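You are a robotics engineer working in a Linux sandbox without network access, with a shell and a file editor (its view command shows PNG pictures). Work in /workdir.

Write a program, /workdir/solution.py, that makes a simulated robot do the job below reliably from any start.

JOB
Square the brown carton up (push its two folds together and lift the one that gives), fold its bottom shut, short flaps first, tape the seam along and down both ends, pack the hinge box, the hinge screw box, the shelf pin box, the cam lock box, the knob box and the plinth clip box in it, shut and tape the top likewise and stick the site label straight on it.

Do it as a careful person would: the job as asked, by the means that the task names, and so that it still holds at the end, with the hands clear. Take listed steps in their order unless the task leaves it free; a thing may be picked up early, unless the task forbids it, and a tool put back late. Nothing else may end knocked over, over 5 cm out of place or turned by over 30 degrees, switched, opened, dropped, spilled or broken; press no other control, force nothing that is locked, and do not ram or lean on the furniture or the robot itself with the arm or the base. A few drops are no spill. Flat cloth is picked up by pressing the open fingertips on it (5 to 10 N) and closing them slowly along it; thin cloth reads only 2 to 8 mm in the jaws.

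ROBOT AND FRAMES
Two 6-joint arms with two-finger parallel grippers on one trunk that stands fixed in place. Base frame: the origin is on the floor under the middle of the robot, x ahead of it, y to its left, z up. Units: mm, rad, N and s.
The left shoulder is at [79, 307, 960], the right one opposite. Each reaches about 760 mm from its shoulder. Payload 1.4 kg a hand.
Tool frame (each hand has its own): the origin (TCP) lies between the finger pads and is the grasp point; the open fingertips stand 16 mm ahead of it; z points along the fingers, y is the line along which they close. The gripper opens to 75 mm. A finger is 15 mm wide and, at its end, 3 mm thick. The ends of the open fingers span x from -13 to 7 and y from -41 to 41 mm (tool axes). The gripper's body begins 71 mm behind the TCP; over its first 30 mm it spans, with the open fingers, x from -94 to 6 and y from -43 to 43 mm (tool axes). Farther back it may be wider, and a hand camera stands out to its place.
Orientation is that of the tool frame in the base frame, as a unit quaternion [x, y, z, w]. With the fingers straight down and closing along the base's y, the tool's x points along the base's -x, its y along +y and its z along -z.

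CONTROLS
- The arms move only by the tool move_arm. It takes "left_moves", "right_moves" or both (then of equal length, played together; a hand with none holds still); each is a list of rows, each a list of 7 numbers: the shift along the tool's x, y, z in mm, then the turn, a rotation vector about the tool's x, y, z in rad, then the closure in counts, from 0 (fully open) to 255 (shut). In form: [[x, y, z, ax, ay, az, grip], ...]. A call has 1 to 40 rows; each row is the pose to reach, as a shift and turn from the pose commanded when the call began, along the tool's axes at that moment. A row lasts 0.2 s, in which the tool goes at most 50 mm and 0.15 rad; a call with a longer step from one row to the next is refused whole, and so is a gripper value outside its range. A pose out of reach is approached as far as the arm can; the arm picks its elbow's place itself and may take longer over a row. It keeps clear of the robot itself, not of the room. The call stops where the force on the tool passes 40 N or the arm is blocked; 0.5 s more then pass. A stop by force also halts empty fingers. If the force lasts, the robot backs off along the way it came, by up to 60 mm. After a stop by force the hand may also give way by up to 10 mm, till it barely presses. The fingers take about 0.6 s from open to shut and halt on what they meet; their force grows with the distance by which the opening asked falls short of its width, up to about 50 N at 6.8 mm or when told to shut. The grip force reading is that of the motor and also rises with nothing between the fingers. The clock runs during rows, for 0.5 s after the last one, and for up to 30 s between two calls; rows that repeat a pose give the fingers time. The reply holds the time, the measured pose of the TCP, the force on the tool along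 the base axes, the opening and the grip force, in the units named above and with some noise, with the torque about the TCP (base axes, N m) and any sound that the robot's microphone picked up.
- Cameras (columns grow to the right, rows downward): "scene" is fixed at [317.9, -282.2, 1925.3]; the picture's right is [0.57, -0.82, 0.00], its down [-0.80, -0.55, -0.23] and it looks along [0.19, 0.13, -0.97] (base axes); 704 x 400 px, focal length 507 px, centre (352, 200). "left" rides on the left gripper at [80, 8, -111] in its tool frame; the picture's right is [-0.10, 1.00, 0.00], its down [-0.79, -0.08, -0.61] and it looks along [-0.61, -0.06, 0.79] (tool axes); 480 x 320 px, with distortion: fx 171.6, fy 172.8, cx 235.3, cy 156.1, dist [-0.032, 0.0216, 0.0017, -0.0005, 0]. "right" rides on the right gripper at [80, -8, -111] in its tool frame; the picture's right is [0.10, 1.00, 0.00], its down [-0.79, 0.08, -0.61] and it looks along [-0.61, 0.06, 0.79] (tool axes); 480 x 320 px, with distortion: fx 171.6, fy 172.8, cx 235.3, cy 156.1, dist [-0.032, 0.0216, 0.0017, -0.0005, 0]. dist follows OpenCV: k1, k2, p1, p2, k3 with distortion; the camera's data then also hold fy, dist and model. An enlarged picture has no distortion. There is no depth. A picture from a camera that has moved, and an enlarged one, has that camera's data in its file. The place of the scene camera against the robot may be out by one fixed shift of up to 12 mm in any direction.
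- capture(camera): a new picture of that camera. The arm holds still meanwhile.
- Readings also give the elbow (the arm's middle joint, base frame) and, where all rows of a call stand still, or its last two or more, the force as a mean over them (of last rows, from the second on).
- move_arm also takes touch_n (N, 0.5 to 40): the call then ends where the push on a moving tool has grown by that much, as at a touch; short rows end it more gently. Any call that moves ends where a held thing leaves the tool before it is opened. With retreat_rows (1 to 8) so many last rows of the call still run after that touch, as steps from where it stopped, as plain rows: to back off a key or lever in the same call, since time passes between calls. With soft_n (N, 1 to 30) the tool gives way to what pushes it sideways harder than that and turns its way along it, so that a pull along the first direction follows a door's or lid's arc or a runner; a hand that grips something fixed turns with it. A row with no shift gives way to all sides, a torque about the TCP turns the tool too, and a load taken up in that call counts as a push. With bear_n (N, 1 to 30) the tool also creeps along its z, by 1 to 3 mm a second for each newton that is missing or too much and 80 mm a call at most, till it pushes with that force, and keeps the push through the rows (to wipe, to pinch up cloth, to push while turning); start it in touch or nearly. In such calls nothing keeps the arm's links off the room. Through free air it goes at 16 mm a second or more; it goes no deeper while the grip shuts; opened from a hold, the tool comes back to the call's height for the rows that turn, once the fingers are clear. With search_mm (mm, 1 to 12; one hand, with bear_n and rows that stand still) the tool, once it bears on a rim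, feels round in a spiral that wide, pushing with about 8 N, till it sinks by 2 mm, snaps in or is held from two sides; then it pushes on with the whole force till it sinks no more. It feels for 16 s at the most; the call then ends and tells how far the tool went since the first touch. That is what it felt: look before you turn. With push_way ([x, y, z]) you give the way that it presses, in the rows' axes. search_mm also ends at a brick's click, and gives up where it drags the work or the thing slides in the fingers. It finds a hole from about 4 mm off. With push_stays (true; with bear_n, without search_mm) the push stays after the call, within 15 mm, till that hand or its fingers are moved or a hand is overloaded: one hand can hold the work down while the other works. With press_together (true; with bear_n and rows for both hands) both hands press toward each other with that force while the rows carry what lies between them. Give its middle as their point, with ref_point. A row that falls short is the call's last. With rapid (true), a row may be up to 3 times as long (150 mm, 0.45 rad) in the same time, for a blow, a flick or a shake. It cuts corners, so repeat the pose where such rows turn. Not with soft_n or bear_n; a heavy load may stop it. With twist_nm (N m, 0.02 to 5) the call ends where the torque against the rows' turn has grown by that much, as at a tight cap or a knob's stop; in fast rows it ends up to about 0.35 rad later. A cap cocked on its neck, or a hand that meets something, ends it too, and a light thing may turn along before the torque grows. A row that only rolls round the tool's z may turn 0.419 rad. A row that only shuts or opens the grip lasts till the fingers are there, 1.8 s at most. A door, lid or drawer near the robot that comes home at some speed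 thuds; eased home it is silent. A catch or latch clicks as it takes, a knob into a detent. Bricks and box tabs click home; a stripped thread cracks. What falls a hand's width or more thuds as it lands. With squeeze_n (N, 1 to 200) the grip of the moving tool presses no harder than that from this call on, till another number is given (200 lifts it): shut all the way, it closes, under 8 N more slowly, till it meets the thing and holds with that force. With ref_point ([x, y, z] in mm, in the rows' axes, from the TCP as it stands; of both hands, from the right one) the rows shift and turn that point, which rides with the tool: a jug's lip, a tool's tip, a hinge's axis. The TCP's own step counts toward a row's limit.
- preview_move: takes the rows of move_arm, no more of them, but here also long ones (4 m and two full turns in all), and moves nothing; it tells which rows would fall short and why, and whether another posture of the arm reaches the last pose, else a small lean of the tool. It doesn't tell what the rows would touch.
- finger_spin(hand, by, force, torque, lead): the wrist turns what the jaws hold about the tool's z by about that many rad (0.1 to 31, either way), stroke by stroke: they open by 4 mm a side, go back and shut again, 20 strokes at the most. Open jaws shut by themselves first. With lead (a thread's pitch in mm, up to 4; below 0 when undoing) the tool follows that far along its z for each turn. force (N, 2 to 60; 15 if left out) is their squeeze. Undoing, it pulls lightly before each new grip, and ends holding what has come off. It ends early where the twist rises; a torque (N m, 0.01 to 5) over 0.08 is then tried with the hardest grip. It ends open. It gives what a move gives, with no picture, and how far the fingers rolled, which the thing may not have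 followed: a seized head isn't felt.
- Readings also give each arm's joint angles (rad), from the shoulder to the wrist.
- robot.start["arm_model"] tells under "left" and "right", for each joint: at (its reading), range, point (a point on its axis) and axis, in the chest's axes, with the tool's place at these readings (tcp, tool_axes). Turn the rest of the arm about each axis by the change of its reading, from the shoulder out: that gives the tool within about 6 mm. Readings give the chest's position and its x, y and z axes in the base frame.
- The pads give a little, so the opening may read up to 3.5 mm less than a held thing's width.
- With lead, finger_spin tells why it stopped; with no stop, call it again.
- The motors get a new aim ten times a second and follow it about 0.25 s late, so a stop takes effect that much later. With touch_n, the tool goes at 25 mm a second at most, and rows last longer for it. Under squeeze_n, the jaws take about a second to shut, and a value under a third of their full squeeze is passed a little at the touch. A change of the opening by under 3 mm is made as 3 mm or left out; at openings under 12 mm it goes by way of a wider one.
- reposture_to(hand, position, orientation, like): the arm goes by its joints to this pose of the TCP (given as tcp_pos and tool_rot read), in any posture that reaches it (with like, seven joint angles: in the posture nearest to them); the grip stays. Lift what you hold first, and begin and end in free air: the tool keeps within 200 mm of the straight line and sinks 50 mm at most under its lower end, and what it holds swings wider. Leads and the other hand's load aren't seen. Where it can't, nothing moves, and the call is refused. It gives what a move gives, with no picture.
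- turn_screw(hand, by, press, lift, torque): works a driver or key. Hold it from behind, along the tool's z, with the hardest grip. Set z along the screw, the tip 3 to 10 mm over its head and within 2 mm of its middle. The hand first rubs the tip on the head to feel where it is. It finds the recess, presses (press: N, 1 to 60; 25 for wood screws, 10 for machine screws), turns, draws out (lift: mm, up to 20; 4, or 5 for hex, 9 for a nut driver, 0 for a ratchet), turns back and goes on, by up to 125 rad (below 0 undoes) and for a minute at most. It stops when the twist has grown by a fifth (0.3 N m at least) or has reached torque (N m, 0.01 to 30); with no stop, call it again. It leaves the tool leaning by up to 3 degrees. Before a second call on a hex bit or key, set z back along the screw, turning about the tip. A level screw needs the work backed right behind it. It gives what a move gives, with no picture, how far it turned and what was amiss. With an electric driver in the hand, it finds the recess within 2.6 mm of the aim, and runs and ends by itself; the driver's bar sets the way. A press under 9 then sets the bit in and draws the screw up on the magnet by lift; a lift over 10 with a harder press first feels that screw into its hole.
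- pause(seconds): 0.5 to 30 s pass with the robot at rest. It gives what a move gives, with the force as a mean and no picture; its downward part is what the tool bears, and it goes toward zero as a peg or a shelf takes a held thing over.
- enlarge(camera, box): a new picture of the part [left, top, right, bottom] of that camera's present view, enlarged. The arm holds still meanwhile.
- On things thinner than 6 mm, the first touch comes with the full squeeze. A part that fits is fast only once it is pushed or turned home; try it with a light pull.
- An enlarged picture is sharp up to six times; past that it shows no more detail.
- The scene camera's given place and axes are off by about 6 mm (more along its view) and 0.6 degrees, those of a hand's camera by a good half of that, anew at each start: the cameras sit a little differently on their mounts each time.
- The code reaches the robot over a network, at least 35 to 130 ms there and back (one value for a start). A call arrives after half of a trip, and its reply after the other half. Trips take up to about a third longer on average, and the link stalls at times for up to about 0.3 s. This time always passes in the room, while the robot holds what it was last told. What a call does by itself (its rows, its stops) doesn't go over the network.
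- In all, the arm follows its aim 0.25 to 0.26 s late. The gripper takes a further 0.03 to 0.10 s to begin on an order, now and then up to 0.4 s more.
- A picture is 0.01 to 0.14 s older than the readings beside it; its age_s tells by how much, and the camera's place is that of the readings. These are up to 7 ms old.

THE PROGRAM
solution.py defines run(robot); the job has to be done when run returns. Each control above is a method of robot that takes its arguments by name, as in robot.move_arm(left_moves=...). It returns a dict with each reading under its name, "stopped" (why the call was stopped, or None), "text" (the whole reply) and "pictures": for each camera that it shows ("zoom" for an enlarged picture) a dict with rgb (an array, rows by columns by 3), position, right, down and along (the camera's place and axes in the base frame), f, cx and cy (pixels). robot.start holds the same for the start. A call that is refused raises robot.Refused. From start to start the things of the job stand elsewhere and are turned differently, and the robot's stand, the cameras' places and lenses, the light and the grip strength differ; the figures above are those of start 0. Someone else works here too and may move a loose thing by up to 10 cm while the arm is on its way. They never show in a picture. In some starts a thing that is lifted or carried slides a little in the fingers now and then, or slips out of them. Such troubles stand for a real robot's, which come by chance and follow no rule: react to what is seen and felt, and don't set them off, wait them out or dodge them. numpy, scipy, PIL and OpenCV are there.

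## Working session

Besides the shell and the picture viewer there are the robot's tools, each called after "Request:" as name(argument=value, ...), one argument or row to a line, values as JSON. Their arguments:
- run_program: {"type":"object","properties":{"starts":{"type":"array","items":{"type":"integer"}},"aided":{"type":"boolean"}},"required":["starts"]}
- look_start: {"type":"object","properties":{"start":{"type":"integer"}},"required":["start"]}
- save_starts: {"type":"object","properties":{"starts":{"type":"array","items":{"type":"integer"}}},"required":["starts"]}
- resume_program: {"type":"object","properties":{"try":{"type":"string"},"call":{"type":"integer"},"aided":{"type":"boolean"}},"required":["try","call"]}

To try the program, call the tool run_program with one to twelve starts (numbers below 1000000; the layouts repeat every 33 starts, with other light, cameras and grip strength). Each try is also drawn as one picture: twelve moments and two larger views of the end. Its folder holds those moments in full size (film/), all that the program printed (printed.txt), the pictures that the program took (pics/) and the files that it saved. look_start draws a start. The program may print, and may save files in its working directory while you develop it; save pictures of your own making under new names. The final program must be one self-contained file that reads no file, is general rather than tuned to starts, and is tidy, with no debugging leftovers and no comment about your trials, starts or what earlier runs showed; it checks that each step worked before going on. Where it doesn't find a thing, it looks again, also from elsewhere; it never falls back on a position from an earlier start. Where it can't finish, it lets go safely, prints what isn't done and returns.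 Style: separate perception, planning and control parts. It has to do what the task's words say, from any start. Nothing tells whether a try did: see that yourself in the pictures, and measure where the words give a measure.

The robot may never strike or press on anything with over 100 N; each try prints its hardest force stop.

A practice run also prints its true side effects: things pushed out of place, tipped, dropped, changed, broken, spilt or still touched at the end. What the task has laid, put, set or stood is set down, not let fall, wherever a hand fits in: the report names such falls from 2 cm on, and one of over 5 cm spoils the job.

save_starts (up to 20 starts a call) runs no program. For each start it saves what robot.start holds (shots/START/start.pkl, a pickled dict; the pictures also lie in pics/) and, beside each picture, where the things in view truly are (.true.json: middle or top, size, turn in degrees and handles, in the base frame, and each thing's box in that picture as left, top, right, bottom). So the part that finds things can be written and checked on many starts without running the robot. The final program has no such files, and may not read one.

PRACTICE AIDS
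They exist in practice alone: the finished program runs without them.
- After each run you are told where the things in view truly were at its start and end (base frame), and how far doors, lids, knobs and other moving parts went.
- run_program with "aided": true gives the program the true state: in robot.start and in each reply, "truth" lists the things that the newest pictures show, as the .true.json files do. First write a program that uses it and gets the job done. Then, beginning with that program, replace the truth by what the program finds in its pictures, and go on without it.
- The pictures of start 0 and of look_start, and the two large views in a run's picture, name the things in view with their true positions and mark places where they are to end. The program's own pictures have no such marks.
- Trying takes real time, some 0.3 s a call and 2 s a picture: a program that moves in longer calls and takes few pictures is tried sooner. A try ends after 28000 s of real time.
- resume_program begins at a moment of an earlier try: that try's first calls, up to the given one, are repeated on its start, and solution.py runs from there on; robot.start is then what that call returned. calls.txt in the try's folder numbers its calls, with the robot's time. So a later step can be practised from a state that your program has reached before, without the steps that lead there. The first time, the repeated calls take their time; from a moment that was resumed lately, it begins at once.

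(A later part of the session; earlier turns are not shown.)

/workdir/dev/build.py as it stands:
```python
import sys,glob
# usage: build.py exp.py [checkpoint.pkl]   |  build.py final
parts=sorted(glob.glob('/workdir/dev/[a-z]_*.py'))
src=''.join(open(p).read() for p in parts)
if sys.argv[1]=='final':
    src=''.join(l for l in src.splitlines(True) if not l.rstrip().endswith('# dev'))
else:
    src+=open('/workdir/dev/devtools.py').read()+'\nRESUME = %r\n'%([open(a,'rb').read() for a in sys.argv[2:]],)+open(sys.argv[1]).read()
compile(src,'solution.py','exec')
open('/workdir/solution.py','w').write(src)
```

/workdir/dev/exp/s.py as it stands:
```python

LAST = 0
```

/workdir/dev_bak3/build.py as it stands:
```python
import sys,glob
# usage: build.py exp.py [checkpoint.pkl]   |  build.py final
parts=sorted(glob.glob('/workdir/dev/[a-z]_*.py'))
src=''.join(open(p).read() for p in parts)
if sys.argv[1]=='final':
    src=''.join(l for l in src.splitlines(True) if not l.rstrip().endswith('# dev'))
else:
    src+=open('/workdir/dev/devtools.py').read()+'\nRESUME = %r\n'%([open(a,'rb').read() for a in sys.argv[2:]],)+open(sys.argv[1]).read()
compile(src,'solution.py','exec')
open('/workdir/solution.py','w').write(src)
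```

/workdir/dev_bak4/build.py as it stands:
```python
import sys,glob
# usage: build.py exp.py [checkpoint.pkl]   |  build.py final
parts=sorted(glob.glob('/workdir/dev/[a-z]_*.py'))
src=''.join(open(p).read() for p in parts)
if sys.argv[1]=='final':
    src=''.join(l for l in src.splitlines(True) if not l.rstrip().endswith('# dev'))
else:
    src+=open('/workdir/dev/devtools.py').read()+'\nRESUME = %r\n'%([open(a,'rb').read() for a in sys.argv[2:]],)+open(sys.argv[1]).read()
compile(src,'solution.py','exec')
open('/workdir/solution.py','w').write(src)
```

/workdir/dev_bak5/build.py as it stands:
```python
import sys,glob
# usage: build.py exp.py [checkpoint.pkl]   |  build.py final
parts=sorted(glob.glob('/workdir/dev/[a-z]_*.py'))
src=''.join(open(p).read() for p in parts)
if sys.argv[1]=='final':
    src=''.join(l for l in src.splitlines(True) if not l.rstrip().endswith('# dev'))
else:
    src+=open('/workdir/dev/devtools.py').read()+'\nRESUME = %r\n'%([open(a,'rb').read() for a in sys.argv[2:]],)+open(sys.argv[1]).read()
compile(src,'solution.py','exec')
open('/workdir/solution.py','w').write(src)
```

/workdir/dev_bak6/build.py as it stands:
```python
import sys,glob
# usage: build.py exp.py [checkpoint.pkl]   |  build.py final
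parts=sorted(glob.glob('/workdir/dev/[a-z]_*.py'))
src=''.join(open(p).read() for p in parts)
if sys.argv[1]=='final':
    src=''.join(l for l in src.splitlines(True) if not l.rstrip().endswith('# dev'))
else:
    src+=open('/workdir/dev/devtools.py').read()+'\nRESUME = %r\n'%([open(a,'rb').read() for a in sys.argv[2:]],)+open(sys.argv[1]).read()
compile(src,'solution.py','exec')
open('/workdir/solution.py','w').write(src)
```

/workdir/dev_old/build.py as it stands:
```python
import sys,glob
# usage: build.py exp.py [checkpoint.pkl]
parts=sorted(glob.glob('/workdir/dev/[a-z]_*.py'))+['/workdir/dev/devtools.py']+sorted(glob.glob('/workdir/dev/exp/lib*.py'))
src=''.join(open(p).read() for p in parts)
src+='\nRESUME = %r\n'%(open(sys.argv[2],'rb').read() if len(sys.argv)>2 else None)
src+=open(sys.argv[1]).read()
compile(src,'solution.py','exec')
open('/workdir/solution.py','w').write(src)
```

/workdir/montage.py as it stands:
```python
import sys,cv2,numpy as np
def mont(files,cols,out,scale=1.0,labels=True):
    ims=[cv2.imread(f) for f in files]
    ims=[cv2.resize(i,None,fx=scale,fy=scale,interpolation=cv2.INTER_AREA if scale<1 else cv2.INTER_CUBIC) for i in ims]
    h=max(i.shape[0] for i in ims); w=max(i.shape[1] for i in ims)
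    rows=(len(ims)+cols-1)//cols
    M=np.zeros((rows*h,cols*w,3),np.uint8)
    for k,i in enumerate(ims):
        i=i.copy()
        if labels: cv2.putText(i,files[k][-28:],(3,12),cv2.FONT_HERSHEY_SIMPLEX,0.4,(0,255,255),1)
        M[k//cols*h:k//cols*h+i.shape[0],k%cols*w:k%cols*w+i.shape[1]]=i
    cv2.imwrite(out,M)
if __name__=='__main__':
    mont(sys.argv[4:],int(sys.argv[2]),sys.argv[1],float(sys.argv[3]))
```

```bash
cd /workdir/runs/099_start28/pics; ls *_zoom.png | awk -F_ '$1>290 && $1<400' | tr '\n' ' '; python3 /workdir/montage.py /tmp/m.png 6 0.42 $(ls *_zoom.png | awk -F_ '$1>297 && $1<400')
```

```text
295_zoom.png 296_zoom.png 297_zoom.png 298_zoom.png 303_zoom.png 305_zoom.png 306_zoom.png 307_zoom.png 314_zoom.png 315_zoom.png 317_zoom.png 318_zoom.png 324_zoom.png 325_zoom.png 330_zoom.png 331_zoom.png 332_zoom.png 338_zoom.png 339_zoom.png 344_zoom.png 345_zoom.png 358_zoom.png 359_zoom.png 360_zoom.png 361_zoom.png 362_zoom.png 368_zoom.png 369_zoom.png 370_zoom.png 380_zoom.png 381_zoom.png 382_zoom.png 383_zoom.png 384_zoom.png 385_zoom.png 386_zoom.png 390_zoom.png 391_zoom.png 392_zoom.png 
```

View /tmp/m.png

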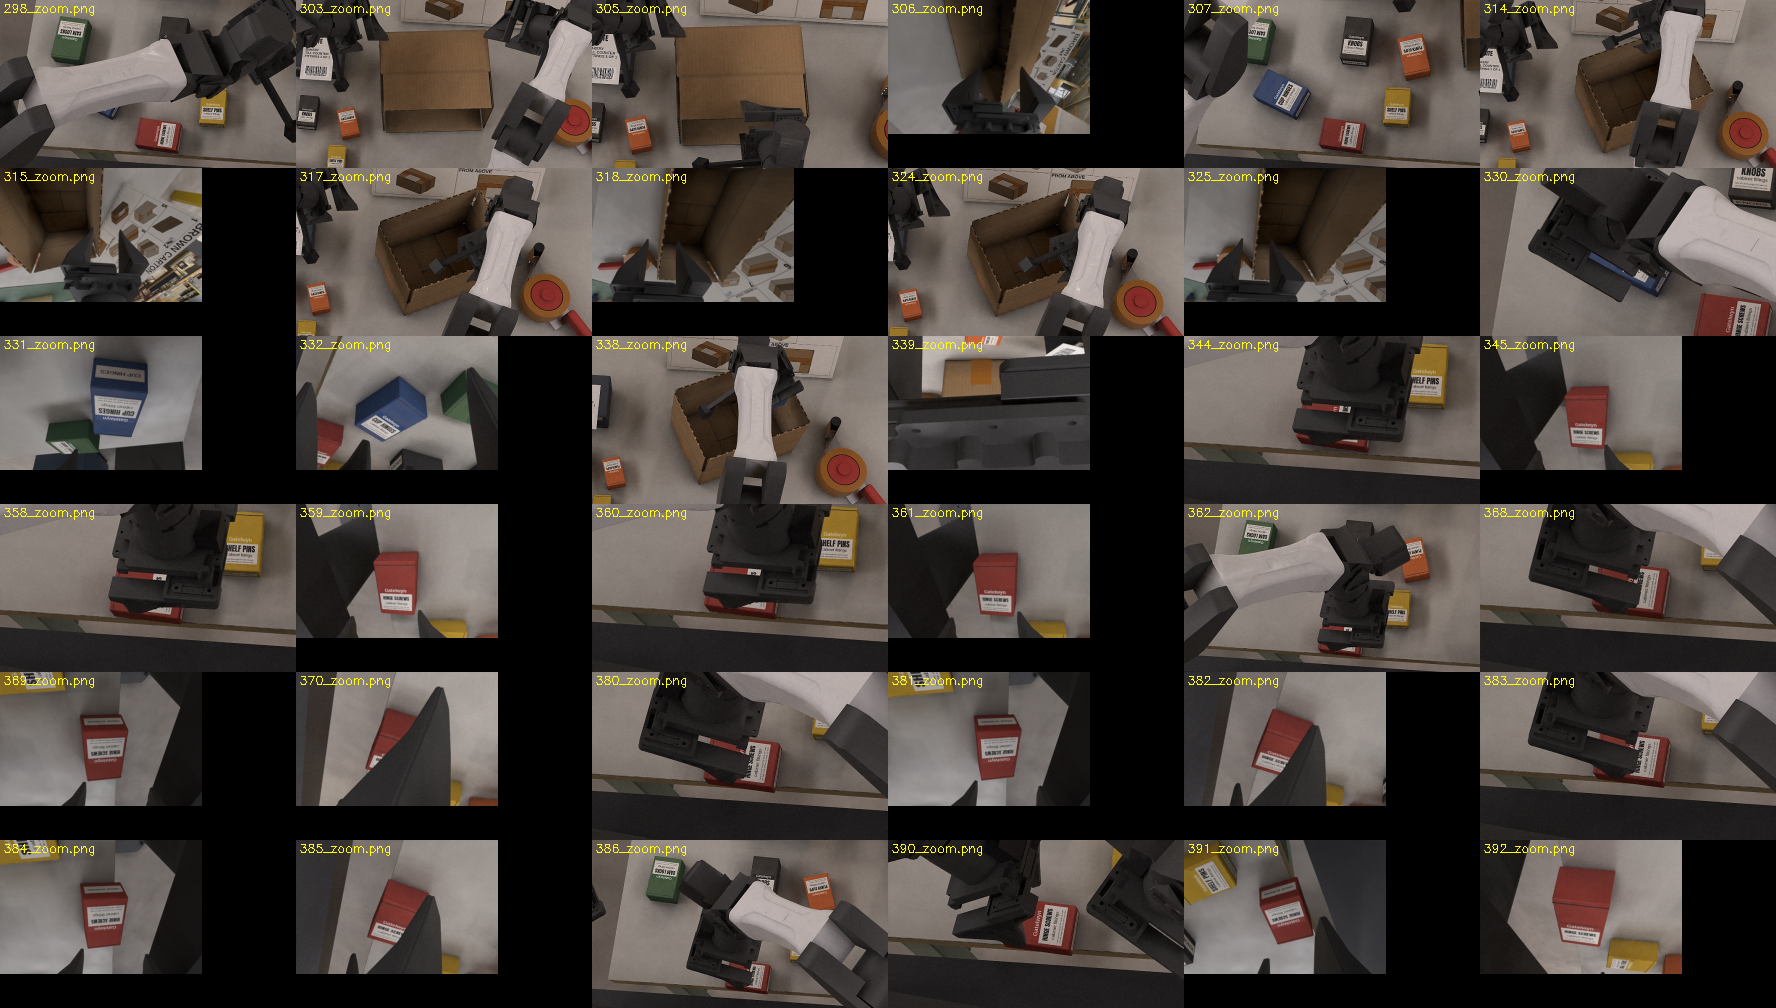

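```bash
cd /workdir/dev; cat m_rig.py; grep -h -B4 -A6 "left the tool" ../runs/0{79,81,85,86,91,98}_*/log.txt | grep -E "plan|left the tool|lifted" | cut -c1-150 | head -50
```

```text
# ======================================================================================
# Control: the robot's calls in terms of real poses in the base frame
# ======================================================================================

# A row of a call: the real pose aimed at, the opening, and the pose that the robot is told for it.
Row = collections.namedtuple("Row", "aim opening told")


class Hand:
    """What one hand was told and what it reads."""

    def __init__(self, side):
        self.side, self.arm = side, Arm(side)
        self.read = self.told = self.aim = self.gap = None
        self.opening, self.in_step = OPEN, False
        self.set_free()

    def set_free(self):
        self.thing, self.grasp, self.load, self.busy = None, None, Load(), False

    def take(self, thing, grasp):
        self.thing, self.grasp, self.load, self.busy = thing, grasp, thing.load(grasp.grasp().inv()), True

    def lose_aim(self, read):
        self.told, self.aim, self.in_step = read, self.arm.real(read), False

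    def holds(self, thing):
        return abs(self.gap - thing.width) < 9

    def place_of_load(self, height):
        """The place at this height straight under what the hand carries."""
        pose = self.at @ self.grasp.grasp().inv()
        return Pose.flat(*pose.p[:2], height, pose.yaw)

    @property
    def at(self):
        return self.arm.real(self.read)

    def push(self, part=TIP):
        """The force that a part of the hand exerts, judged by how far the soft arm is held off its aim."""
        return self.arm.push(self.read, self.told, part, self.load)

    def shape(self):
        """Balls that cover the hand and its load, in the tool frame."""
        return np.vstack([hand_balls(self.gap), self.load.balls])

    def balls(self):
        return arm_balls(self.arm, self.arm.joints(self.read) + self.arm.offsets, self.shape())


class Rig:
    """Turns paths of the hands into the robot's calls."""

    ROW_TIME, LONGEST_ROW = 0.2, (48.0, 0.144)

    def __init__(self, robot):
        self.robot, self.heard = robot, []
        self.hands = {side: Hand(side) for side in SIDES}
        self.left, self.right = self.hands.values()
        self.note(robot.start)
        for hand in self.hands.values():
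            hand.told = hand.aim = hand.read

    def note(self, reply):
        for side, hand in self.hands.items():
            hand.read = Pose(reply[side + "_tcp_pos"], Rotation.from_quat(reply[side + "_tool_rot"]).as_matrix())
            hand.gap = reply[side + "_finger_gap"]
        for sounds in re.findall("heard: (.*)", reply["text"]):
            self.heard += sounds.split(", ")
        return reply

    def move(self, speed=200.0, spin=0.6, settle=0, left=None, right=None, **options):
        """Go through waypoints, each a step, a pose or an opening."""
        paths = {hand: self._waypoints(hand, path)
                 for hand, path in ((self.left, left), (self.right, right)) if path is not None}
        rows = self._rows(paths, speed, spin)
        for hand in rows:
            rows[hand] += rows[hand][-1:] * settle
            allowed = min(-0.03, hand.arm.room(hand.aim) - 0.01)
            if any(hand.arm.room(pose) < max(allowed, -0.5) for pose, _ in rows[hand]):
                raise Trouble(f"the {hand.side} hand cannot reach that far")
            rows[hand] = [Row(aim, opening, hand.arm.reading(aim)) for aim, opening in rows[hand]]
        while any(rows.values()):
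            rows = self._shortened(rows)
            count = min(self._rows_in_one_call(hand, rows[hand]) for hand in rows)
            done = self._play({hand: rows[hand][:count] for hand in rows}, options)
            rows = {hand: rows[hand][done:] for hand in rows}

    @staticmethod
    def _waypoints(hand, path):
        points = [(hand.aim, hand.opening)]
        for goal in path if isinstance(path, list) else [path]:
            aim, opening = points[-1]
            if isinstance(goal, (Pose, Step)):
                step = Step(goal) if isinstance(goal, Pose) else goal
                aim, goal = hand.arm.aim(step, hand.load), step.opening
            points.append((aim, opening if goal is None else goal))
        return points

    def _rows(self, paths, speed, spin):
        """Cut the hands' paths into rows of equal time, keeping the hands in step."""
        count = max(map(len, paths.values()))
        paths = {hand: path + path[-1:] * (count - len(path)) for hand, path in paths.items()}
        times = [0.0]
        for k in range(1, count):
            gaps = np.array([path[k - 1][0].gap(path[k][0]) for path in paths.values()])
            needed = (gaps / (speed, spin)).max() / self.ROW_TIME
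            times.append(times[-1] + (needed if needed > 1e-6 else 1.0))
        rows = {hand: [] for hand in paths}
        for place in np.interp(np.linspace(0, times[-1], math.ceil(times[-1]) + 1)[1:], times, range(count)):
            k = max(1, math.ceil(place - 1e-9))
            for hand, path in paths.items():
                rows[hand].append((path[k - 1][0].toward(path[k][0], place - k + 1), path[k][1]))
        return rows

    @staticmethod
    def _shortened(rows):
        """Cut rows that are too long into parts, such as the first one after a stop."""
        pairs = {hand: list(zip([Row(hand.aim, hand.opening, hand.told), *steps], steps))
                 for hand, steps in rows.items()}
        gaps = np.array([[a.told.gap(b.told) for a, b in each] for each in pairs.values()])
        counts = 1 + (gaps / Rig.LONGEST_ROW).max(axis=(0, 2)).astype(int)
        return {hand: [Row(a.aim.toward(b.aim, share), b.opening, a.told.toward(b.told, share))
                       for (a, b), count in zip(each, counts) for share in np.linspace(0, 1, count + 1)[1:]]
                for hand, each in pairs.items()}

    @staticmethod
    def _rows_in_one_call(hand, rows):
        for count, row in enumerate(rows[:40]):
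            if hand.aim.gap(row.aim)[1] > 2.0:
                return count
        return min(40, len(rows))

    def _play(self, rows, options):
        """One call; returns the number of rows that it did."""
        moves = {}
        for hand, steps in rows.items():
            shifts = [hand.told.inv() @ row.told for row in steps]
            moves[hand.side + "_moves"] = [[*shift.p.tolist(), *rotvec(shift.R).tolist(), self._closure(row.opening)]
                                           for shift, row in zip(shifts, steps)]
        resting = {hand: hand.read for hand in self.hands.values() if hand not in rows}
        try:
            reply = self.note(self.robot.move_arm(**moves, **options))
        except self.robot.Refused as refusal:
            raise Trouble(f"a move was refused: {refusal}") from refusal
        news = " ".join(line for line in reply["text"].split("\n") if re.search("^stopped in|out of reach", line))
        last_row = re.search(r"row (\d+)", news)
        done = min(int(last_row[1]) if last_row else math.inf, *map(len, rows.values()))
        for hand, steps in rows.items():
            hand.aim, hand.opening, hand.told = steps[done - 1]
        if reply["stopped"] or news:
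            named = [self.hands[side] for side in re.findall("(left|right) hand", news)] or rows
            for hand in rows if reply["stopped"] else named:
                hand.lose_aim(hand.read)
            if reply["stopped"]:
                self._press_on(resting)
            if "left the tool" not in news or any(hand.load.weight for hand in named):
                raise Trouble(news or reply["stopped"])
        return done

    def _press_on(self, resting):
        """A stop also makes the robot aim a resting hand at where it stood; one that was pressing has to go on."""
        for hand, read in resting.items():
            aim = hand.aim
            hand.lose_aim(read)
            if hand.busy and not hand.thing:
                self.move(100, **{hand.side: aim})

    @staticmethod
    def _closure(opening):
        return round(255 * (1 - min(max(opening / OPEN, 0), 1)))

    def travel(self, hand, step, blocks, speed=220.0):
        """Go through free air to a step, round the blocks and the other arm."""
        opening = hand.opening if step.opening is None else step.opening
        shape = hand.shape() if opening == hand.opening else np.vstack([hand.shape(), hand_balls(opening)])
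        obstacles = Obstacles(blocks, self.hands[other(hand.side)].balls())
        way = plan_way(hand.arm, hand.at, step.pose, shape, obstacles, 25.0)
        if way is None:
            raise Barred(f"there is no free way for the {hand.side} hand")
        self.move(speed, **{hand.side: [Step(pose, opening) for pose in way]})
        self.get_in_step(hand)

    def stop_pushing(self, hands):
        if hands:
            with contextlib.suppress(Trouble):
                self.move(**{hand.side: hand.at for hand in hands})

    def let_go(self, hand):
        """Open the fingers if they hold something, and back off along them."""
        hand.set_free()
        opening = min(hand.gap + 20, OPEN) if hand.gap > hand.opening + 0.3 else hand.opening
        ways = [hand.at.stepped(-EZ * back).moved(EZ * up) for back, up in ((55, 15), (55, 0), (25, 0), (0, 25))]
        with contextlib.suppress(Trouble):
            way = next((way for way in ways if hand.arm.room(way) > 0.02), hand.at)
            self.move(100, **{hand.side: [opening, opening, way]})

    def get_in_step(self, hand):
        """After a stop the robot's own aim is only roughly known; a move by the joints sets it anew."""
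        if not hand.in_step:
            with contextlib.suppress(self.robot.Refused):
                self.note(self.robot.reposture_to(hand=hand.side, position=hand.told.p.tolist(),
                                                  orientation=Rotation.from_matrix(hand.told.R).as_quat().tolist()))
                hand.in_step = True
   !! 130 stopped in row 8 (right hand): the held thing left the tool
plan Straddle(80) 1.00
   !! 145 stopped in row 9 (right hand): the held thing left the tool
plan FarFlap(12) 1.00
   !! 129 stopped in row 8 (right hand): the held thing left the tool
plan Straddle(80) 1.00
   !! 130 stopped in row 8 (right hand): the held thing left the tool
plan Straddle(80) 1.00
   !! 145 stopped in row 9 (right hand): the held thing left the tool
plan FarFlap(12) 1.00
plan Straddle(80) 1.00
   !! 494 stopped in row 9 (right hand): the held thing left the tool
plan HoldDown(8 84) 1.00 FarFlap(12) 1.00
   !! 129 stopped in row 8 (right hand): the held thing left the tool
plan Straddle(80) 1.00
plan Straddle(80) 1.00
   !! 532 stopped in row 9 (right hand): the held thing left the tool
plan HoldDown(8 92) 1.00 FarFlap(12) 1.00
   !! 131 stopped in row 8 (right hand): the held thing left the tool
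plan Straddle(80) 1.00
plan GunHold(105) 1.00
   !! 238 stopped in row 7 (right hand): the held thing left the tool
TROUBLE 238 stopped in row 7 (right hand): the held thing left the tool; the commanded pose is now the measured one
plan GunHold(105) 1.00
[250] lifted | r tip 386,-654,822 lag -10,-4,-21 push 0,0,0 g21.8
plan Stroke() 1.00
   !! 152 stopped in row 8 (right hand): the held thing left the tool
plan Straddle(80) 1.00
plan BoxGrasp(84 20 0 0) 1.00
   !! 411 stopped in row 6 (right hand): the held thing left the tool
TROUBLE 411 stopped in row 6 (right hand): the held thing left the tool; the commanded pose is now the measured one
plan BoxGrasp(84 20 0 0) 1.00
[424] lifted | r tip 283,-15,814 lag -2,-3,-6 push 0,0,2 g45.6
[466] lifted | r tip 335,-61,816 lag -1,-2,-3 push 0,0,0 g38.9
plan Stow(0) 1.00
   !! 467 stopped in row 1 (right hand): the held thing left the tool
TROUBLE 467 stopped in row 1 (right hand): the held thing left the tool; the commanded pose is now the measured one
TROUBLE 470 stopped in row 1 (right hand): the held thing left the tool; the commanded pose is now the measured one
plan BoxGrasp(84 20 0 0) 1.00
[483] lifted | r tip 334,-58,815 lag -1,-2,-5 push 0,0,1 g41.3
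plan Stow(0) 1.00
   !! 130 stopped in row 8 (right hand): the held thing left the tool
plan Straddle(80) 1.00
   !! 146 stopped in row 9 (right hand): the held thing left the tool
plan FarFlap(12) 1.00
plan GunHold(105) 1.00
[202] lifted | r tip 426,-637,823 lag -8,-3,-23 push 0,0,1 g21.9
plan Stroke() 1.00
   !! 203 stopped in row 10 (right hand): the held thing left the tool
TROUBLE 204 stopped in row 10 (right hand): the held thing left the tool; the commanded pose is now the measured one
```

```bash
cd /workdir/dev; printf '\nLAST = 13\n' > exp/s.py; python3 build.py exp/s.py
```

```text
(no output)
```

Request:
run_program(
  starts=[28,31],
  aided=true,
)

```text
start 28: the program ran to its end; ended at 749 s after 469 calls; force stops 0; side effects: none; picture: runs/101_start28/film.png
truly, at the start (base frame, mm): brown carton middle [395.0, -220.0, 742.0], turned -90.0 degrees; hinge box middle [290.0, 158.0, 758.0], turned -22.0 degrees; brown carton inside top [350.0, -220.0, 828.0], turned -90.0 degrees; hinge screw box middle [227.0, 48.0, 756.0], turned -4.0 degrees; shelf pin box middle [282.0, -38.0, 754.0], turned -89.0 degrees; cam lock box middle [382.0, 217.0, 757.0], turned 86.0 degrees; knob box middle [392.0, 41.0, 759.0], turned -92.0 degrees; plinth clip box middle [371.0, -59.0, 757.0], turned 106.0 degrees; site label middle [515.0, 25.0, 815.0], turned -90.0 degrees; brown carton left bottom flap middle [305.0, -185.0, 749.0], turned to 0.0 degrees (shut 90.0, open 0.0); brown carton front bottom flap middle [301.0, -220.0, 742.0], turned to 0.0 degrees (shut 90.0, open 0.0); label feeder middle [541.0, 25.0, 777.0], turned -90.0 degrees; brown carton left wall middle [395.0, -185.0, 749.0], turned to 2.0 degrees (shut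 90.0, open 0.0); brown carton back bottom flap middle [301.0, -390.0, 752.0], turned to 0.0 degrees (shut 90.0, open 0.0); brown carton back wall middle [395.0, -390.0, 752.0], turned to 178.0 degrees (shut 90.0, open 0.0); brown carton left top flap middle [485.0, -185.0, 749.0], turned to 0.0 degrees (shut 90.0, open 0.0)
truly, at the end (base frame, mm): brown carton middle [563.0, -301.0, 792.0], turned -66.0 degrees; hinge box middle [483.0, -412.0, 765.0], turned -156.0 degrees; brown carton inside top [484.0, -336.0, 748.0], turned -66.0 degrees; hinge screw box middle [548.0, -395.0, 763.0], turned -155.0 degrees; shelf pin box middle [457.0, -343.0, 760.0], turned -157.0 degrees; cam lock box middle [512.0, -326.0, 763.0], turned 24.0 degrees; knob box middle [459.0, -359.0, 799.0], turned -158.0 degrees; plinth clip box middle [514.0, -341.0, 797.0], turned 23.0 degrees; site label middle [515.0, 25.0, 815.0], turned -90.0 degrees; brown carton back top flap middle [406.0, -374.0, 886.0], turned to 0.1 degrees (shut 90.0, open 0.0); brown carton front top flap middle [563.0, -301.0, 886.0], turned to -0.5 degrees (shut 90.0, open 0.0); brown carton right top flap middle [533.0, -449.0, 882.0], turned to 0.1 degrees (shut 90.0, open 0.0); brown carton left top flap middle [435.0, -225.0, 882.0], turned to -1.5 degrees (shut 90.0, open 0.0); brown carton back wall middle [406.0, -374.0, 792.0], turned to 91.5 degrees (shut 90.0, open 0.0); brown carton right wall middle [533.0, -449.0, 792.0], turned to 88.5 degrees (shut 90.0, open 0.0); brown carton left wall middle [435.0, -226.0, 792.0], turned to 88.5 degrees (shut 90.0, open 0.0)
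truly, parts that move: brown carton left bottom flap turns from 90 (shut) to 0 (open) degrees: 0 at the start, 0 to 149.6 on the way, 89.9 at the end; brown carton front bottom flap turns from 90 (shut) to 0 (open) degrees: 0 at the start, -1.5 to 90.3 on the way, 90.2 at the end; brown carton left wall turns from 90 (shut) to 0 (open) degrees: 2 at the start, 2 to 135 on the way, 88.5 at the end; brown carton back bottom flap turns from 90 (shut) to 0 (open) degrees: 0 at the start, -4.5 to 90.3 on the way, 90.2 at the end; brown carton back wall turns from 90 (shut) to 0 (open) degrees: 178 at the start, 45 to 178 on the way, 91.5 at the end; brown carton left top flap turns from 90 (shut) to 0 (open) degrees: 0 at the start, -1.5 to 0 on the way, -1.5 at the end; brown carton front top flap turns from 90 (shut) to 0 (open) degrees: 0 at the start, -9.5 to 1.7 on the way, -0.5 at the end; brown carton back top flap turns from 90 (shut) to 0 (open) degrees: 0 at the start, -0.3 to 1.5 on the way, 0.1 at the end
Trying again, since stopped in row 4 (right hand): the held thing left the tool; the commanded pose is now the measured one.
The carton is packed, taped and labelled.

start 31: the program ran to its end; ended at 754 s after 514 calls; force stops 0; side effects: none; picture: runs/101_start31/film.png
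truly, at the start (base frame, mm): brown carton middle [495.0, -244.0, 742.0], turned -95.0 degrees; hinge box middle [494.0, 154.0, 758.0], turned -151.0 degrees; brown carton inside top [450.0, -240.0, 828.0], turned -95.0 degrees; hinge screw box middle [497.0, 56.0, 756.0], turned -88.0 degrees; shelf pin box middle [403.0, -65.0, 754.0], turned -91.0 degrees; cam lock box middle [659.0, 136.0, 757.0], turned 16.0 degrees; knob box middle [403.0, 187.0, 759.0], turned -171.0 degrees; plinth clip box middle [553.0, -60.0, 757.0], turned 39.0 degrees; site label middle [721.0, -49.0, 815.0], turned -81.0 degrees; brown carton left bottom flap middle [408.0, -201.0, 749.0], turned to 0.0 degrees (shut 90.0, open 0.0); brown carton front bottom flap middle [401.0, -236.0, 742.0], turned to 0.0 degrees (shut 90.0, open 0.0); brown carton left wall middle [498.0, -209.0, 749.0], turned to 2.0 degrees (shut 90.0, open 0.0); brown carton back bottom flap middle [386.0, -405.0, 752.0], turned to 0.0 degrees (shut 90.0, open 0.0); brown carton right bottom flap middle [387.0, -440.0, 745.0], turned to -0.0 degrees (shut 90.0, open 0.0); brown carton back wall middle [479.0, -413.0, 752.0], turned to 178.0 degrees (shut 90.0, open 0.0); brown carton left top flap middle [587.0, -217.0, 749.0], turned to 0.0 degrees (shut 90.0, open 0.0)
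truly, at the end (base frame, mm): brown carton middle [580.0, -278.0, 792.0], turned -65.0 degrees; hinge box middle [501.0, -392.0, 765.0], turned -155.0 degrees; hinge screw box middle [565.0, -372.0, 763.0], turned -154.0 degrees; shelf pin box middle [475.0, -325.0, 758.0], turned -154.0 degrees; cam lock box middle [527.0, -302.0, 763.0], turned 25.0 degrees; knob box middle [477.0, -335.0, 798.0], turned -156.0 degrees; plinth clip box middle [638.0, -77.0, 757.0], turned 39.0 degrees; site label middle [721.0, -50.0, 815.0], turned -80.0 degrees; brown carton back top flap middle [424.0, -355.0, 886.0], turned to 0.1 degrees (shut 90.0, open 0.0)
truly, parts that move: brown carton left bottom flap turns from 90 (shut) to 0 (open) degrees: 0 at the start, 0 to 163.2 on the way, 89.9 at the end; brown carton front bottom flap turns from 90 (shut) to 0 (open) degrees: 0 at the start, -2.6 to 90.3 on the way, 90.2 at the end; brown carton left wall turns from 90 (shut) to 0 (open) degrees: 2 at the start, 2 to 135 on the way, 88.2 at the end; brown carton back bottom flap turns from 90 (shut) to 0 (open) degrees: 0 at the start, -1.8 to 90.3 on the way, 90.2 at the end; brown carton right bottom flap turns from 90 (shut) to 0 (open) degrees: -0 at the start, -0 to 167.4 on the way, 89.9 at the end; brown carton back wall turns from 90 (shut) to 0 (open) degrees: 178 at the start, 45 to 178 on the way, 91.8 at the end; brown carton left top flap turns from 90 (shut) to 0 (open) degrees: 0 at the start, -1.4 to 0 on the way, -1.4 at the end; brown carton front top flap turns from 90 (shut) to 0 (open) degrees: 0 at the start, -7 to 1.7 on the way, 0.3 at the end
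Trying again, since the tape gun is not where it was.
Trying again, since the fingers missed the flap.
Trying again, since the plinth clip box is not where it was.
Trying again, since the fingers did not close on the plinth clip box as they should.
Trying again, since the fingers did not close on the plinth clip box as they should.
Trying again, since the fingers did not close on the plinth clip box as they should.
Stopped, since the fingers did not close on the plinth clip box as they should. Not done: pack the boxes, fold the top, tape the top, stick the label on, smooth the label down, put the tape gun back, take the hands away.
```

```bash
cd /workdir/dev; python3 build.py final; cd ../runs; sed -n '/checkpoint 13/,$p' 101_start28/log.txt | grep -v "saw\|truth" | sed -n 8,32p | cut -c1-170; echo ======; grep -n "TROUBLE" -B7 101_start31/log.txt | head -24 | cut -c1-170; echo ...; sed -n '/plinth clip box is not where/,$p' 101_start31/log.txt | cut -c1-170 | head -50; ls 101_start31 | tail -30 | tr '\n' ' '
```

```text
plan BoxGrasp(84 12 15 0) 0.62
   !! 335 stopped in row 4 (right hand): the held thing left the tool
TROUBLE 335 stopped in row 4 (right hand): the held thing left the tool; the commanded pose is now the measured one
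plan BoxGrasp(72 12 15 0) 0.52
[351] lifted | r tip 211,46,820 lag -2,-4,-7 push 0,0,2 g46.8
plan BoxGrasp(55 20 0 0) 0.86
[364] lifted | r tip 326,119,815 lag -4,-7,-11 push -1,0,2 g45.4
plan Stow(0) 1.00
[369] down | r tip 543,-390,771 lag 5,2,6 push 1,-1,-3 g45.4
   off [ 8.6 -3.1  7.7]
   missing False slot 536,-391,748 -66 ([548.0, -396.0, 763.0], -155.0, 0)
plan BoxGrasp(96 20 0 0) 1.00
[378] lifted | l tip 277,-35,817 lag -1,1,-5 push 0,0,1 g41.4
plan BoxGrasp(84 20 0 0) 1.00
[391] lifted | r tip 299,118,815 lag -2,-2,-7 push 0,0,1 g41.3
plan Stow(7) 1.00
[397] down | r tip 457,-337,758 lag 2,0,3 push 0,0,-2 g41.3
   off [ 3.6 -1.4  1.8]
   missing False slot 453,-337,748 -66 ([459.0, -342.0, 760.0], -157.0, 3)
plan BoxGrasp(84 20 0 0) 1.00
[405] lifted | l tip 373,220,818 lag -3,1,-4 push 0,0,1 g49.6
plan BoxGrasp(84 20 0 0) 1.00
[418] lifted | r tip 300,119,814 lag 0,-3,-9 push 0,0,2 g49.3
plan Stow(7) 1.00
[424] down | r tip 508,-319,766 lag 2,-2,4 push 0,0,-3 g49.3
======
17-[90]  saw carton by srl [0.35, 0.77] at 495,-293/-7 moved 0,0/0.2 spread 90 flaps -1,1,-2,1
18-[99]  saw carton by srl [0.32, 0.78] at 472,-289/21 moved 2,-4/-0.2 spread 89 flaps -2,-1,-1,0
19-[99]  saw carton by srl [0.29, 0.15] at 484,-270/-1 moved -10,23/6.0 spread 94 flaps 0,0,-2,2
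20-    truth: carton 388,-313,876 yaw -69.0 tilt 90, bw 92, lw 88
21-== checkpoint 03 call 100 t177 -> park_gun
22-plan GunCarry(42 -32) 1.00
23-[104]  saw tape gun by srl [0.31, 0.66] at 585,-660/20 moved -25,-14/-2.8
24:TROUBLE 104 the tape gun is not where it was
--
143-[296]  saw carton by srl [0.3, 0.82] at 551,-281/5 moved 1,-3/-0.2 spread 91 flaps 2,0,0,-5
144-[296]  saw carton by srl [0.3, 0.72] at 505,-286/5 moved 47,-12/-15.0 spread 89 flaps 86,84,88,88
145-    truth: carton 549,-274,915 yaw -85.0 tilt 180, lbf 90, lw 88, rbf 91, rw 88
146-== checkpoint 11 call 297 t456 -> stand_up
147-plan StandUp(30 70 90) 1.00
148-[302]  saw carton by srl [0.36, 0.94] at 550,-279/5 moved -1,2/0.1 spread 92 flaps 3,1,-1,-3
149-   !! 304 stopped in row 9 (right hand): the held thing left the tool
150:TROUBLE 306 the fingers missed the flap
--
224-plan BoxGrasp(48 20 0 0) 1.00
225-[442]  saw plinth clip box by sl [-0.12, 0.0, np.float64(30.0)] at 555,-63/129 moved 0,0/0.0
226-[442]  saw plinth clip box by sl [-0.05, 0.0, np.float64(30.0)] at 555,-63/129 moved 0,0/0.0
227-[444]  saw plinth clip box by sl [0.57, 0.7] at 640,-79/128 moved 85,-17/-1.1
228-[444]  saw plinth clip box by sl [0.48, 0.48, np.float64(1.9)] at 608,-52/130 moved 53,10/1.0
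229-[448]  saw plinth clip box by sl [0.3, 0.47, np.float64(6.6)] at 627,-60/125 moved 72,2/-3.8
...
TROUBLE 448 the plinth clip box is not where it was
    truth: carton 580,-278,792 yaw -65.0 tilt 90, bbf 90, fbf 90, lbf 90, lw 88
[454]  saw plinth clip box by sl [0.5, 0.61] at 638,-82/129 moved 0,3/0.2
[454]  saw plinth clip box by sl [0.54, 1.0] at 643,-80/129 moved 5,5/0.4
plan BoxGrasp(39 12 15 0) 0.30
[458]  saw plinth clip box by sl [0.58, 1.0] at 640,-78/128 moved -3,2/-0.8
[458]  saw plinth clip box by sl [0.51, 0.5] at 639,-78/132 moved -4,1/3.6
TROUBLE 461 the fingers did not close on the plinth clip box as they should
    truth: carton 580,-278,792 yaw -65.0 tilt 90, bbf 90, fbf 90, lbf 90, lw 88
[467]  saw plinth clip box by sl [0.6, 1.0] at 641,-77/128 moved 0,0/0.4
[467]  saw plinth clip box by sl [0.52, 0.48] at 638,-79/132 moved -3,-2/3.4
plan BoxGrasp(39 12 15 0) 0.55
[471]  saw plinth clip box by sl [0.58, 1.0] at 639,-80/128 moved -2,-2/-0.6
[471]  saw plinth clip box by sl [0.52, 0.46] at 639,-79/119 moved -2,-1/-9.2
TROUBLE 474 the fingers did not close on the plinth clip box as they should
    truth: carton 580,-278,792 yaw -65.0 tilt 90, bbf 90, fbf 90, lbf 90, lw 88
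[480]  saw plinth clip box by sl [0.6, 1.0] at 641,-77/129 moved 2,3/0.7
[480]  saw plinth clip box by sl [0.52, 0.5] at 638,-78/133 moved 0,1/5.1
plan BoxGrasp(39 12 15 0) 0.50
[484]  saw plinth clip box by sl [0.59, 1.0] at 640,-78/128 moved -1,-1/-0.5
[484]  saw plinth clip box by sl [0.52, 0.45] at 640,-77/119 moved -1,0/-9.4
TROUBLE 487 the fingers did not close on the plinth clip box as they should
    truth: carton 580,-278,792 yaw -65.0 tilt 90, bbf 90, fbf 90, lbf 90, lw 88
[493]  saw plinth clip box by sl [0.61, 1.0] at 641,-77/129 moved 2,1/0.5
[493]  saw plinth clip box by sl [0.52, 0.48] at 638,-79/132 moved -1,-1/3.8
plan BoxGrasp(39 12 15 0) 0.44
[497]  saw plinth clip box by sl [0.58, 1.0] at 639,-79/128 moved -2,-2/-0.7
[497]  saw plinth clip box by sl [0.52, 0.47] at 639,-76/142 moved -2,1/13.5
TROUBLE 500 the fingers did not close on the plinth clip box as they should
    truth: carton 580,-278,792 yaw -65.0 tilt 90, bbf 90, fbf 90, lbf 90, lw 88
TROUBLE 504 the fingers did not close on the plinth clip box as they should
    truth: carton 580,-278,792 yaw -65.0 tilt 90, bbf 90, fbf 90, lbf 90, lw 88
GAVE UP 508 the fingers did not close on the plinth clip box as they should
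saw_0415.pkl saw_0423.jpg saw_0423.pkl saw_0428.jpg saw_0428.pkl saw_0435.jpg saw_0435.pkl saw_0442.jpg saw_0442.pkl saw_0444.jpg saw_0444.pkl saw_0448.jpg saw_0448.pkl saw_0454.jpg saw_0454.pkl saw_0458.jpg saw_0458.pkl saw_0467.jpg saw_0467.pkl saw_0471.jpg saw_0471.pkl saw_0480.jpg saw_0480.pkl saw_0484.jpg saw_0484.pkl saw_0493.jpg saw_0493.pkl saw_0497.jpg saw_0497.pkl solution.py 
```

```bash
cd /workdir/runs/101_start31; python3 /workdir/montage.py /tmp/m.png 2 0.75 saw_0454.jpg saw_0458.jpg saw_0471.jpg peek_0462.jpg 2>&1 || ls peek*; sed -n 18,45p log.txt | cut -c1-150
```

```text
[99]  saw carton by srl [0.32, 0.78] at 472,-289/21 moved 2,-4/-0.2 spread 89 flaps -2,-1,-1,0
[99]  saw carton by srl [0.29, 0.15] at 484,-270/-1 moved -10,23/6.0 spread 94 flaps 0,0,-2,2
    truth: carton 388,-313,876 yaw -69.0 tilt 90, bw 92, lw 88
== checkpoint 03 call 100 t177 -> park_gun
plan GunCarry(42 -32) 1.00
[104]  saw tape gun by srl [0.31, 0.66] at 585,-660/20 moved -25,-14/-2.8
TROUBLE 104 the tape gun is not where it was
    truth: carton 388,-313,876 yaw -69.0 tilt 90, bw 92, lw 88
[111]  saw tape gun by srl [0.36, 0.64] at 586,-657/22 moved 1,3/2.3
plan GunCarry(48 -32) 1.00
[115]  saw tape gun by srl [0.33, 0.61] at 587,-659/21 moved 1,-2/-1.7
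[118] lifted | r tip 550,-691,768 lag -23,17,-45 push 0,-1,1 g21.9
[122]  saw tape gun by r [0.42, 0.67] at 499,-593/34 moved 29,17/-0.8
[123]  saw tape gun by r [0.41, 0.71] at 500,-593/34 moved 30,17/-0.9
[126]  saw tape gun by r [0.4, 0.62] at 499,-591/34 moved 29,19/-1.3
== checkpoint 04 call 127 t209 -> straighten
== checkpoint 05 call 128 t210 -> bend_short_flaps
plan RightFlap(61) 0.99 LeftFlap(35 -85) 1.00
[134]  saw carton by srl [0.32, 0.86] at 471,-287/19 moved -1,1/-1.8 spread 87 flaps -5,-2,1,-1
plan Straddle(66) 1.00
[138] right flap | l tip 435,-173,894 lag -1,8,-6 push 2,-4,-1 g0.0 | r tip 478,-341,902 lag 21,-8,19 push -1,1,-5 g50.2
    truth: carton 384,-316,876 yaw -73.0 tilt 90, bw 92, lw 88, rbf 116, rw 88
[140] braced | l tip 437,-175,897 lag 1,6,-4 push 1,-3,-1 g0.0 | r tip 495,-396,880 lag 8,0,15 push 0,0,-4 g50.2
    truth: carton 386,-319,876 yaw -72.0 tilt 90, bw 92, lw 88, rbf 130, rw 88
[143] left flap | l tip 455,-241,893 lag 19,-29,65 push 1,-1,-7 g0.0 | r tip 493,-400,873 lag 3,2,8 push 0,0,-3 g51.3
    truth: carton 387,-320,876 yaw -73.0 tilt 90, bw 92, lbf 124, lw 88, rbf 134, rw 88
   !! 146 stopped in row 8 (right hand): the held thing left the tool
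[146] squeezed | r tip 495,-406,870 lag 0,0,0 push 0,0,0 g16.7
```

View /tmp/m.png

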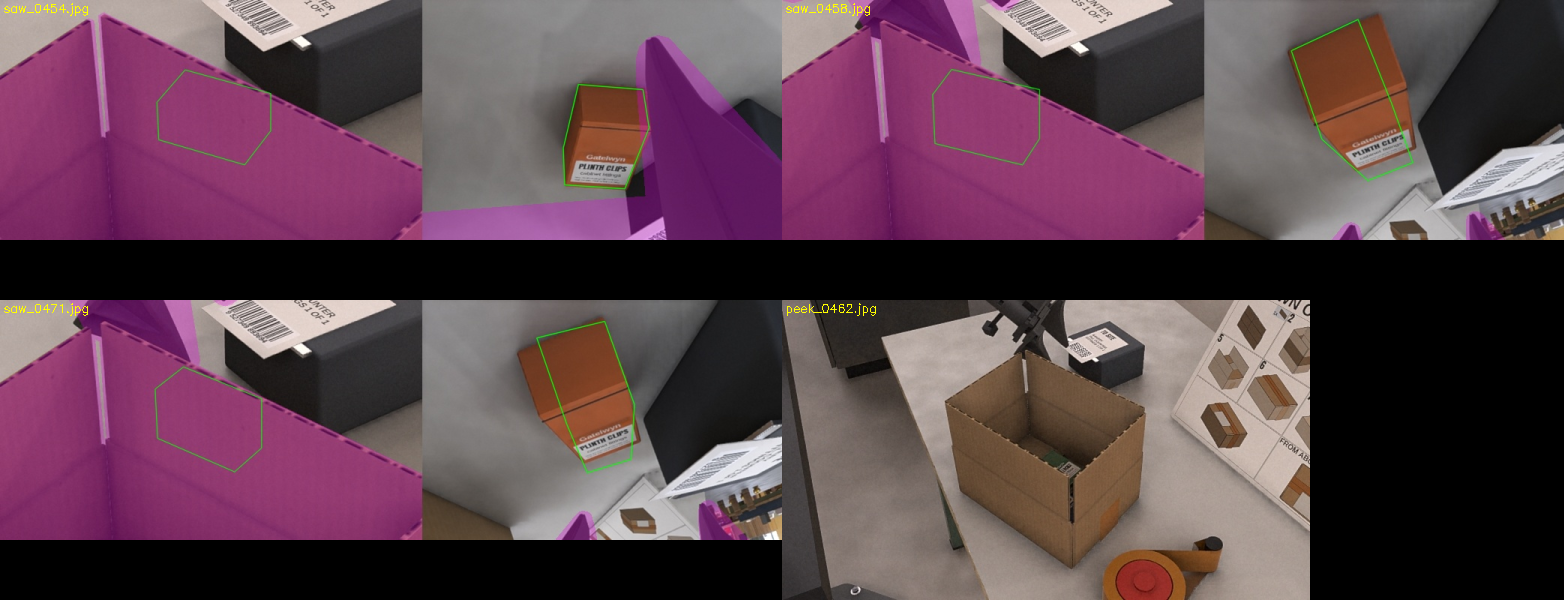

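```bash
cd /workdir/runs; python3 - <<'E'
import glob,re,collections
C=collections.defaultdict(lambda:[0,0,[]])
for f in glob.glob('*/log.txt'):
    if int(f[:3])<79: continue
    L=open(f).read().split('\n')
    for i,l in enumerate(L):
        m=re.match(r'plan BoxGrasp\((\S+) (\S+) (\S+) (\S+)\) (\S+)',l)
        if not m: continue
        r=next((x for x in L[i+1:] if 'lifted' in x or 'TROUBLE' in x),'')
        if 'not where' in r or 'no room' in r or 'free way' in r or 'to be seen' in r: continue
        k=(('pitch'+m[1]) if int(m[1])<55 else 'pitch55+',m[2],abs(int(m[3])),abs(int(m[4]))); C[k]['lifted' not in r]+=1
        if 'lifted' not in r: C[k][2].append(f[:11]+r[7:12]+('close' if 'close' in r else 'left'))
for k in sorted(C): print(k,C[k])
E
cd ../dev; sed -n '/^class Thing/,/^class DarkBox/p' e_things.py | grep -v "# dev" | head -125; sed -n '/^class Label/,/^class Card/p' e_things.py; grep -n "def facing" -A12 a_geometry.py
```

```text
('pitch39', '12', 15, 0) [0, 4, ['101_start31 461 close', '101_start31 474 close', '101_start31 487 close', '101_start31 500 close']]
('pitch39', '20', 0, 0) [1, 0, []]
('pitch39', '20', 0, 20) [1, 0, []]
('pitch39', '20', 15, 20) [2, 0, []]
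('pitch48', '20', 0, 0) [2, 0, []]
('pitch48', '20', 0, 20) [3, 0, []]
('pitch55+', '12', 0, 0) [17, 1, ['079_start10 348 close']]
('pitch55+', '12', 15, 0) [1, 1, ['101_start28 335 left']]
('pitch55+', '20', 0, 0) [418, 9, ['085_start15 432 close', '098_start51 354 left', '085_start19 403 left', '090_start21 348 close', '081_start14 431 close', '085_start35 406 close', '086_start38 355 close', '079_start9/ 411 left', '098_start53 309 close']]
('pitch55+', '20', 0, 20) [11, 0, []]
('pitch55+', '20', 15, 20) [2, 0, []]
class Thing:
    """Something on the table. Its place is a level frame on the table, or None while unknown."""

    colours = ()
    spacing, grid, enough, vaguest = 4.0, 3.0, 0.45, 2.0
    strays, turns = 140, np.arange(-48, 49, 8) * DEG
    loose, fallen, taken_from, other_states = True, False, None, ()

    def __init__(self, name, solids=()):
        self.name, self.shape, self.place = name, list(solids), None

    @property
    def home(self):
        return self.taken_from or self.place

    def solids(self):
        """Convex solids, as corners in the frame of its place, that make up what is seen of it."""
        return self.shape

    def corners(self):
        return self.place @ np.vstack(self.solids())

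    def blocks(self):
        corners = np.vstack(self.solids())
        return [Block(self.place, corners.min(0), corners.max(0))]

    def supposed(self, **changes):
        """A copy of it as it would be after these changes."""
        twin = copy.copy(self)
        vars(twin).update(changes)
        return twin

    def fell(self, place):
        """It has got out of a hand, and lies at about this place."""
        self.loose, self.fallen, self.place = True, True, place

    def evidence(self, view):
        return view.likeness(*self.colours)

    def fit(self, sights, frame):
        def solids_of(values):
            return [Pose.flat(*values[:2], frame.p[2], values[2]) @ solid for solid in self.solids()]
        return fit_shape(sights, solids_of, (*frame.p[:2], frame.yaw), (30, 30, 0.5), spacing=self.spacing)

    def adopt(self, values, height):
        self.place = Pose.flat(*values[:2], height, values[2])

    def sights(self, views):
        return [(view, self.evidence(view)) for view in views]

    def spot(self, views, centre, half, yaws):
        """Search a wide part of the table and take the best match as its rough place; False if there is none."""
        score, place = search_shape(self.sights(views), self.solids(), centre, half, yaws, 1.5 * self.grid)[0]
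        self.place = place if score > 0.0 else None
        return self.place is not None

    def more_seeds(self, seeds):
        """Further places to start a fit from, if those that the search liked best gave no good one."""
        return [self.place]

    def locate(self, views, centre, half, yaws):
        """Search the views round a point of the table; take the best fit, if there is one, and return it."""
        sights = self.sights(views)
        found = search_shape(sights, self.solids(), centre, half, yaws, self.grid)
        seeds = [frame for score, frame in found if score > 0.05]
        fits = [self.fit(sights, frame) for frame in seeds[:3]]
        if all(fit.agreement < 0.8 for fit in fits):
            fits += [self.fit(sights, frame) for frame in self.more_seeds(seeds)]
        best = max(fits, key=lambda fit: fit.agreement, default=None)
        if best:
            self.adopt(best.values, centre[2])
        return best


class Box(Thing):
    """A small printed box with rounded edges; x lies along its length."""

    KINDS = (("hinge box", "blue", (78, 52, 36)), ("hinge screw box", "red", (70, 46, 32)),
             ("shelf pin box", "yellow", (62, 42, 28)), ("cam lock box", "green", (74, 50, 34)),
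             ("knob box", "black", (76, 46, 38)), ("plinth clip box", "orange", (68, 44, 34)))
    WEIGHT = 1.0
    turns, faintest = np.arange(-90, 90, 15) * DEG, 0.45

    def __init__(self, name, colour, size):
        super().__init__(name)
        self.colours = (colour,)
        self.length, self.width, self.height = size

    @property
    def other_states(self):
        """It may have rolled over."""
        return [self.supposed(width=self.height, height=self.width)]

    def solids(self):
        half = vec(self.length, self.width, self.height) / 2 - 0.75
        return [cuboid(-half, half) + EZ * self.height / 2]

    def evidence(self, view):
        """Its colour, with the gaps that its print leaves filled."""
        colour = super().evidence(view)
        filled = np.zeros_like(colour)
        for outline in cv2.findContours((colour > 0.6).astype(np.uint8), cv2.RETR_EXTERNAL, cv2.CHAIN_APPROX_SIMPLE)[0]:
            if self.radius(view, outline) < 70:
                fill_hull(filled, outline[:, 0], 0.8)
        return np.maximum(colour, filled)

    @staticmethod
    def radius(view, outline):
        """How large an outline in a view is at the height of the boxes."""
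        middle, radius = cv2.minEnclosingCircle(outline)
        return radius * view.mm_per_pixel(view.at_height(middle, TABLE_HEIGHT + 30))

    def single_out(self, views, centre, half, yaws):
        """Of the patches of its colour, take the one that has its outline; False if none has."""
        unvisited, fits = [(view, np.minimum(evidence, 0.9)) for view, evidence in self.sights(views)], []
        while len(fits) < 5 and all(fit.agreement < 0.7 for fit in fits):
            _, self.place = search_shape(unvisited, self.solids(), centre, half, yaws, 1.5 * self.grid)[0]
            for view, evidence in unvisited:
                fill_hull(evidence, view.project(self.corners()), 0.3)
            middle = self.corners().mean(0)
            nearest = sorted(views, key=lambda view: (not view.sees(middle), view.mm_per_pixel(middle)))
            fits.append(self.locate(nearest[:5], self.place.p, (25, 25), yaws))
        best = max(fits, key=lambda fit: fit.agreement * (fit.spread[:2].max() < self.vaguest))
        self.adopt(best.values, centre[2])
        return best.agreement > self.enough
class Label(Thing):
    """The site label on its feeder; x runs along it, away from its free end."""

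    HEIGHT = 75.0
    FEEDER = (-34, -61, 0), (86, 61, 75)
    PINCH, FREE_LENGTH = vec(-39, 0, 75), 94.0
    width, enough = 0.5, 0.5

    def __init__(self):
        super().__init__("site label", [cuboid((-57, -38, self.HEIGHT), (57, 38, self.HEIGHT + 0.3))])

    def evidence(self, view):
        """White paper, with its print filled in."""
        red, blue, light = view.tone
        paper = ramp(light, -0.45, 0.15) * ramp(np.hypot(red, blue), 0.25, 0.15)
        size = 2 * round(3.0 / view.mm_per_pixel(view.at_height(view.size / 2, 800))) + 1
        return cv2.morphologyEx(paper.astype(np.float32), cv2.MORPH_CLOSE, np.ones((min(size, 21),) * 2, np.uint8))

    def blocks(self):
        return [Block(self.place, (-57, -38, 70), (0, 38, 76))]

    @staticmethod
    def droop(pitch):
        """The slope (degrees) at which it hangs from fingers of this pitch."""
        return pitch + 14 * math.cos(pitch * DEG)

    def load(self, place):
        """The label as the load of a hand in whose tool frame it has this place."""
        centres = [self.PINCH + (x, y, -x / 2) for x in (20, 60) for y in (-20, 20)]
        return Load(placed(place, balls_at(centres, 28)), 0.01)


class HangingLabel(Label):
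    """The label as it hangs from fingers of some pitch."""

    enough, vaguest = 0.35, 5.0

    def __init__(self, place, pitch):
        super().__init__()
        slope = Pose(self.PINCH, turn(EY, self.droop(pitch) * DEG))
        self.place, self.shape = place, [slope @ cuboid((-17, -38, 0), (self.FREE_LENGTH, 38, 0.3))]

    def sights(self, views):
        """It hangs in a curve, which misleads least in the hand's camera that faces it."""
        return super().sights([view for view in views if view.camera in SIDES] or views)


class Card(Thing):
123:def facing(point, heading, pitch, roll=0.0, lean=0.0, part=(0, 0, 0)):
124-    """The pose that brings a part of a hand to a point; the angles are in degrees.
125-
126-    At pitch 90 the fingers point down, at roll 0 the camera is underneath, and the lean is a last
127-    turn about the x axis.
128-    """
129-    level = Pose.aimed(point, EX, -EZ).R @ turn(EZ, roll * DEG)
130-    axes = turn(EX, lean * DEG) @ turn(EZ, heading * DEG) @ turn(EY, pitch * DEG) @ level
131-    return Pose(point, axes).stepped(np.negative(part))
132-
133-
134-def ring(radius, count=12):
135-    angles = np.arange(count) * 2 * math.pi / count
```

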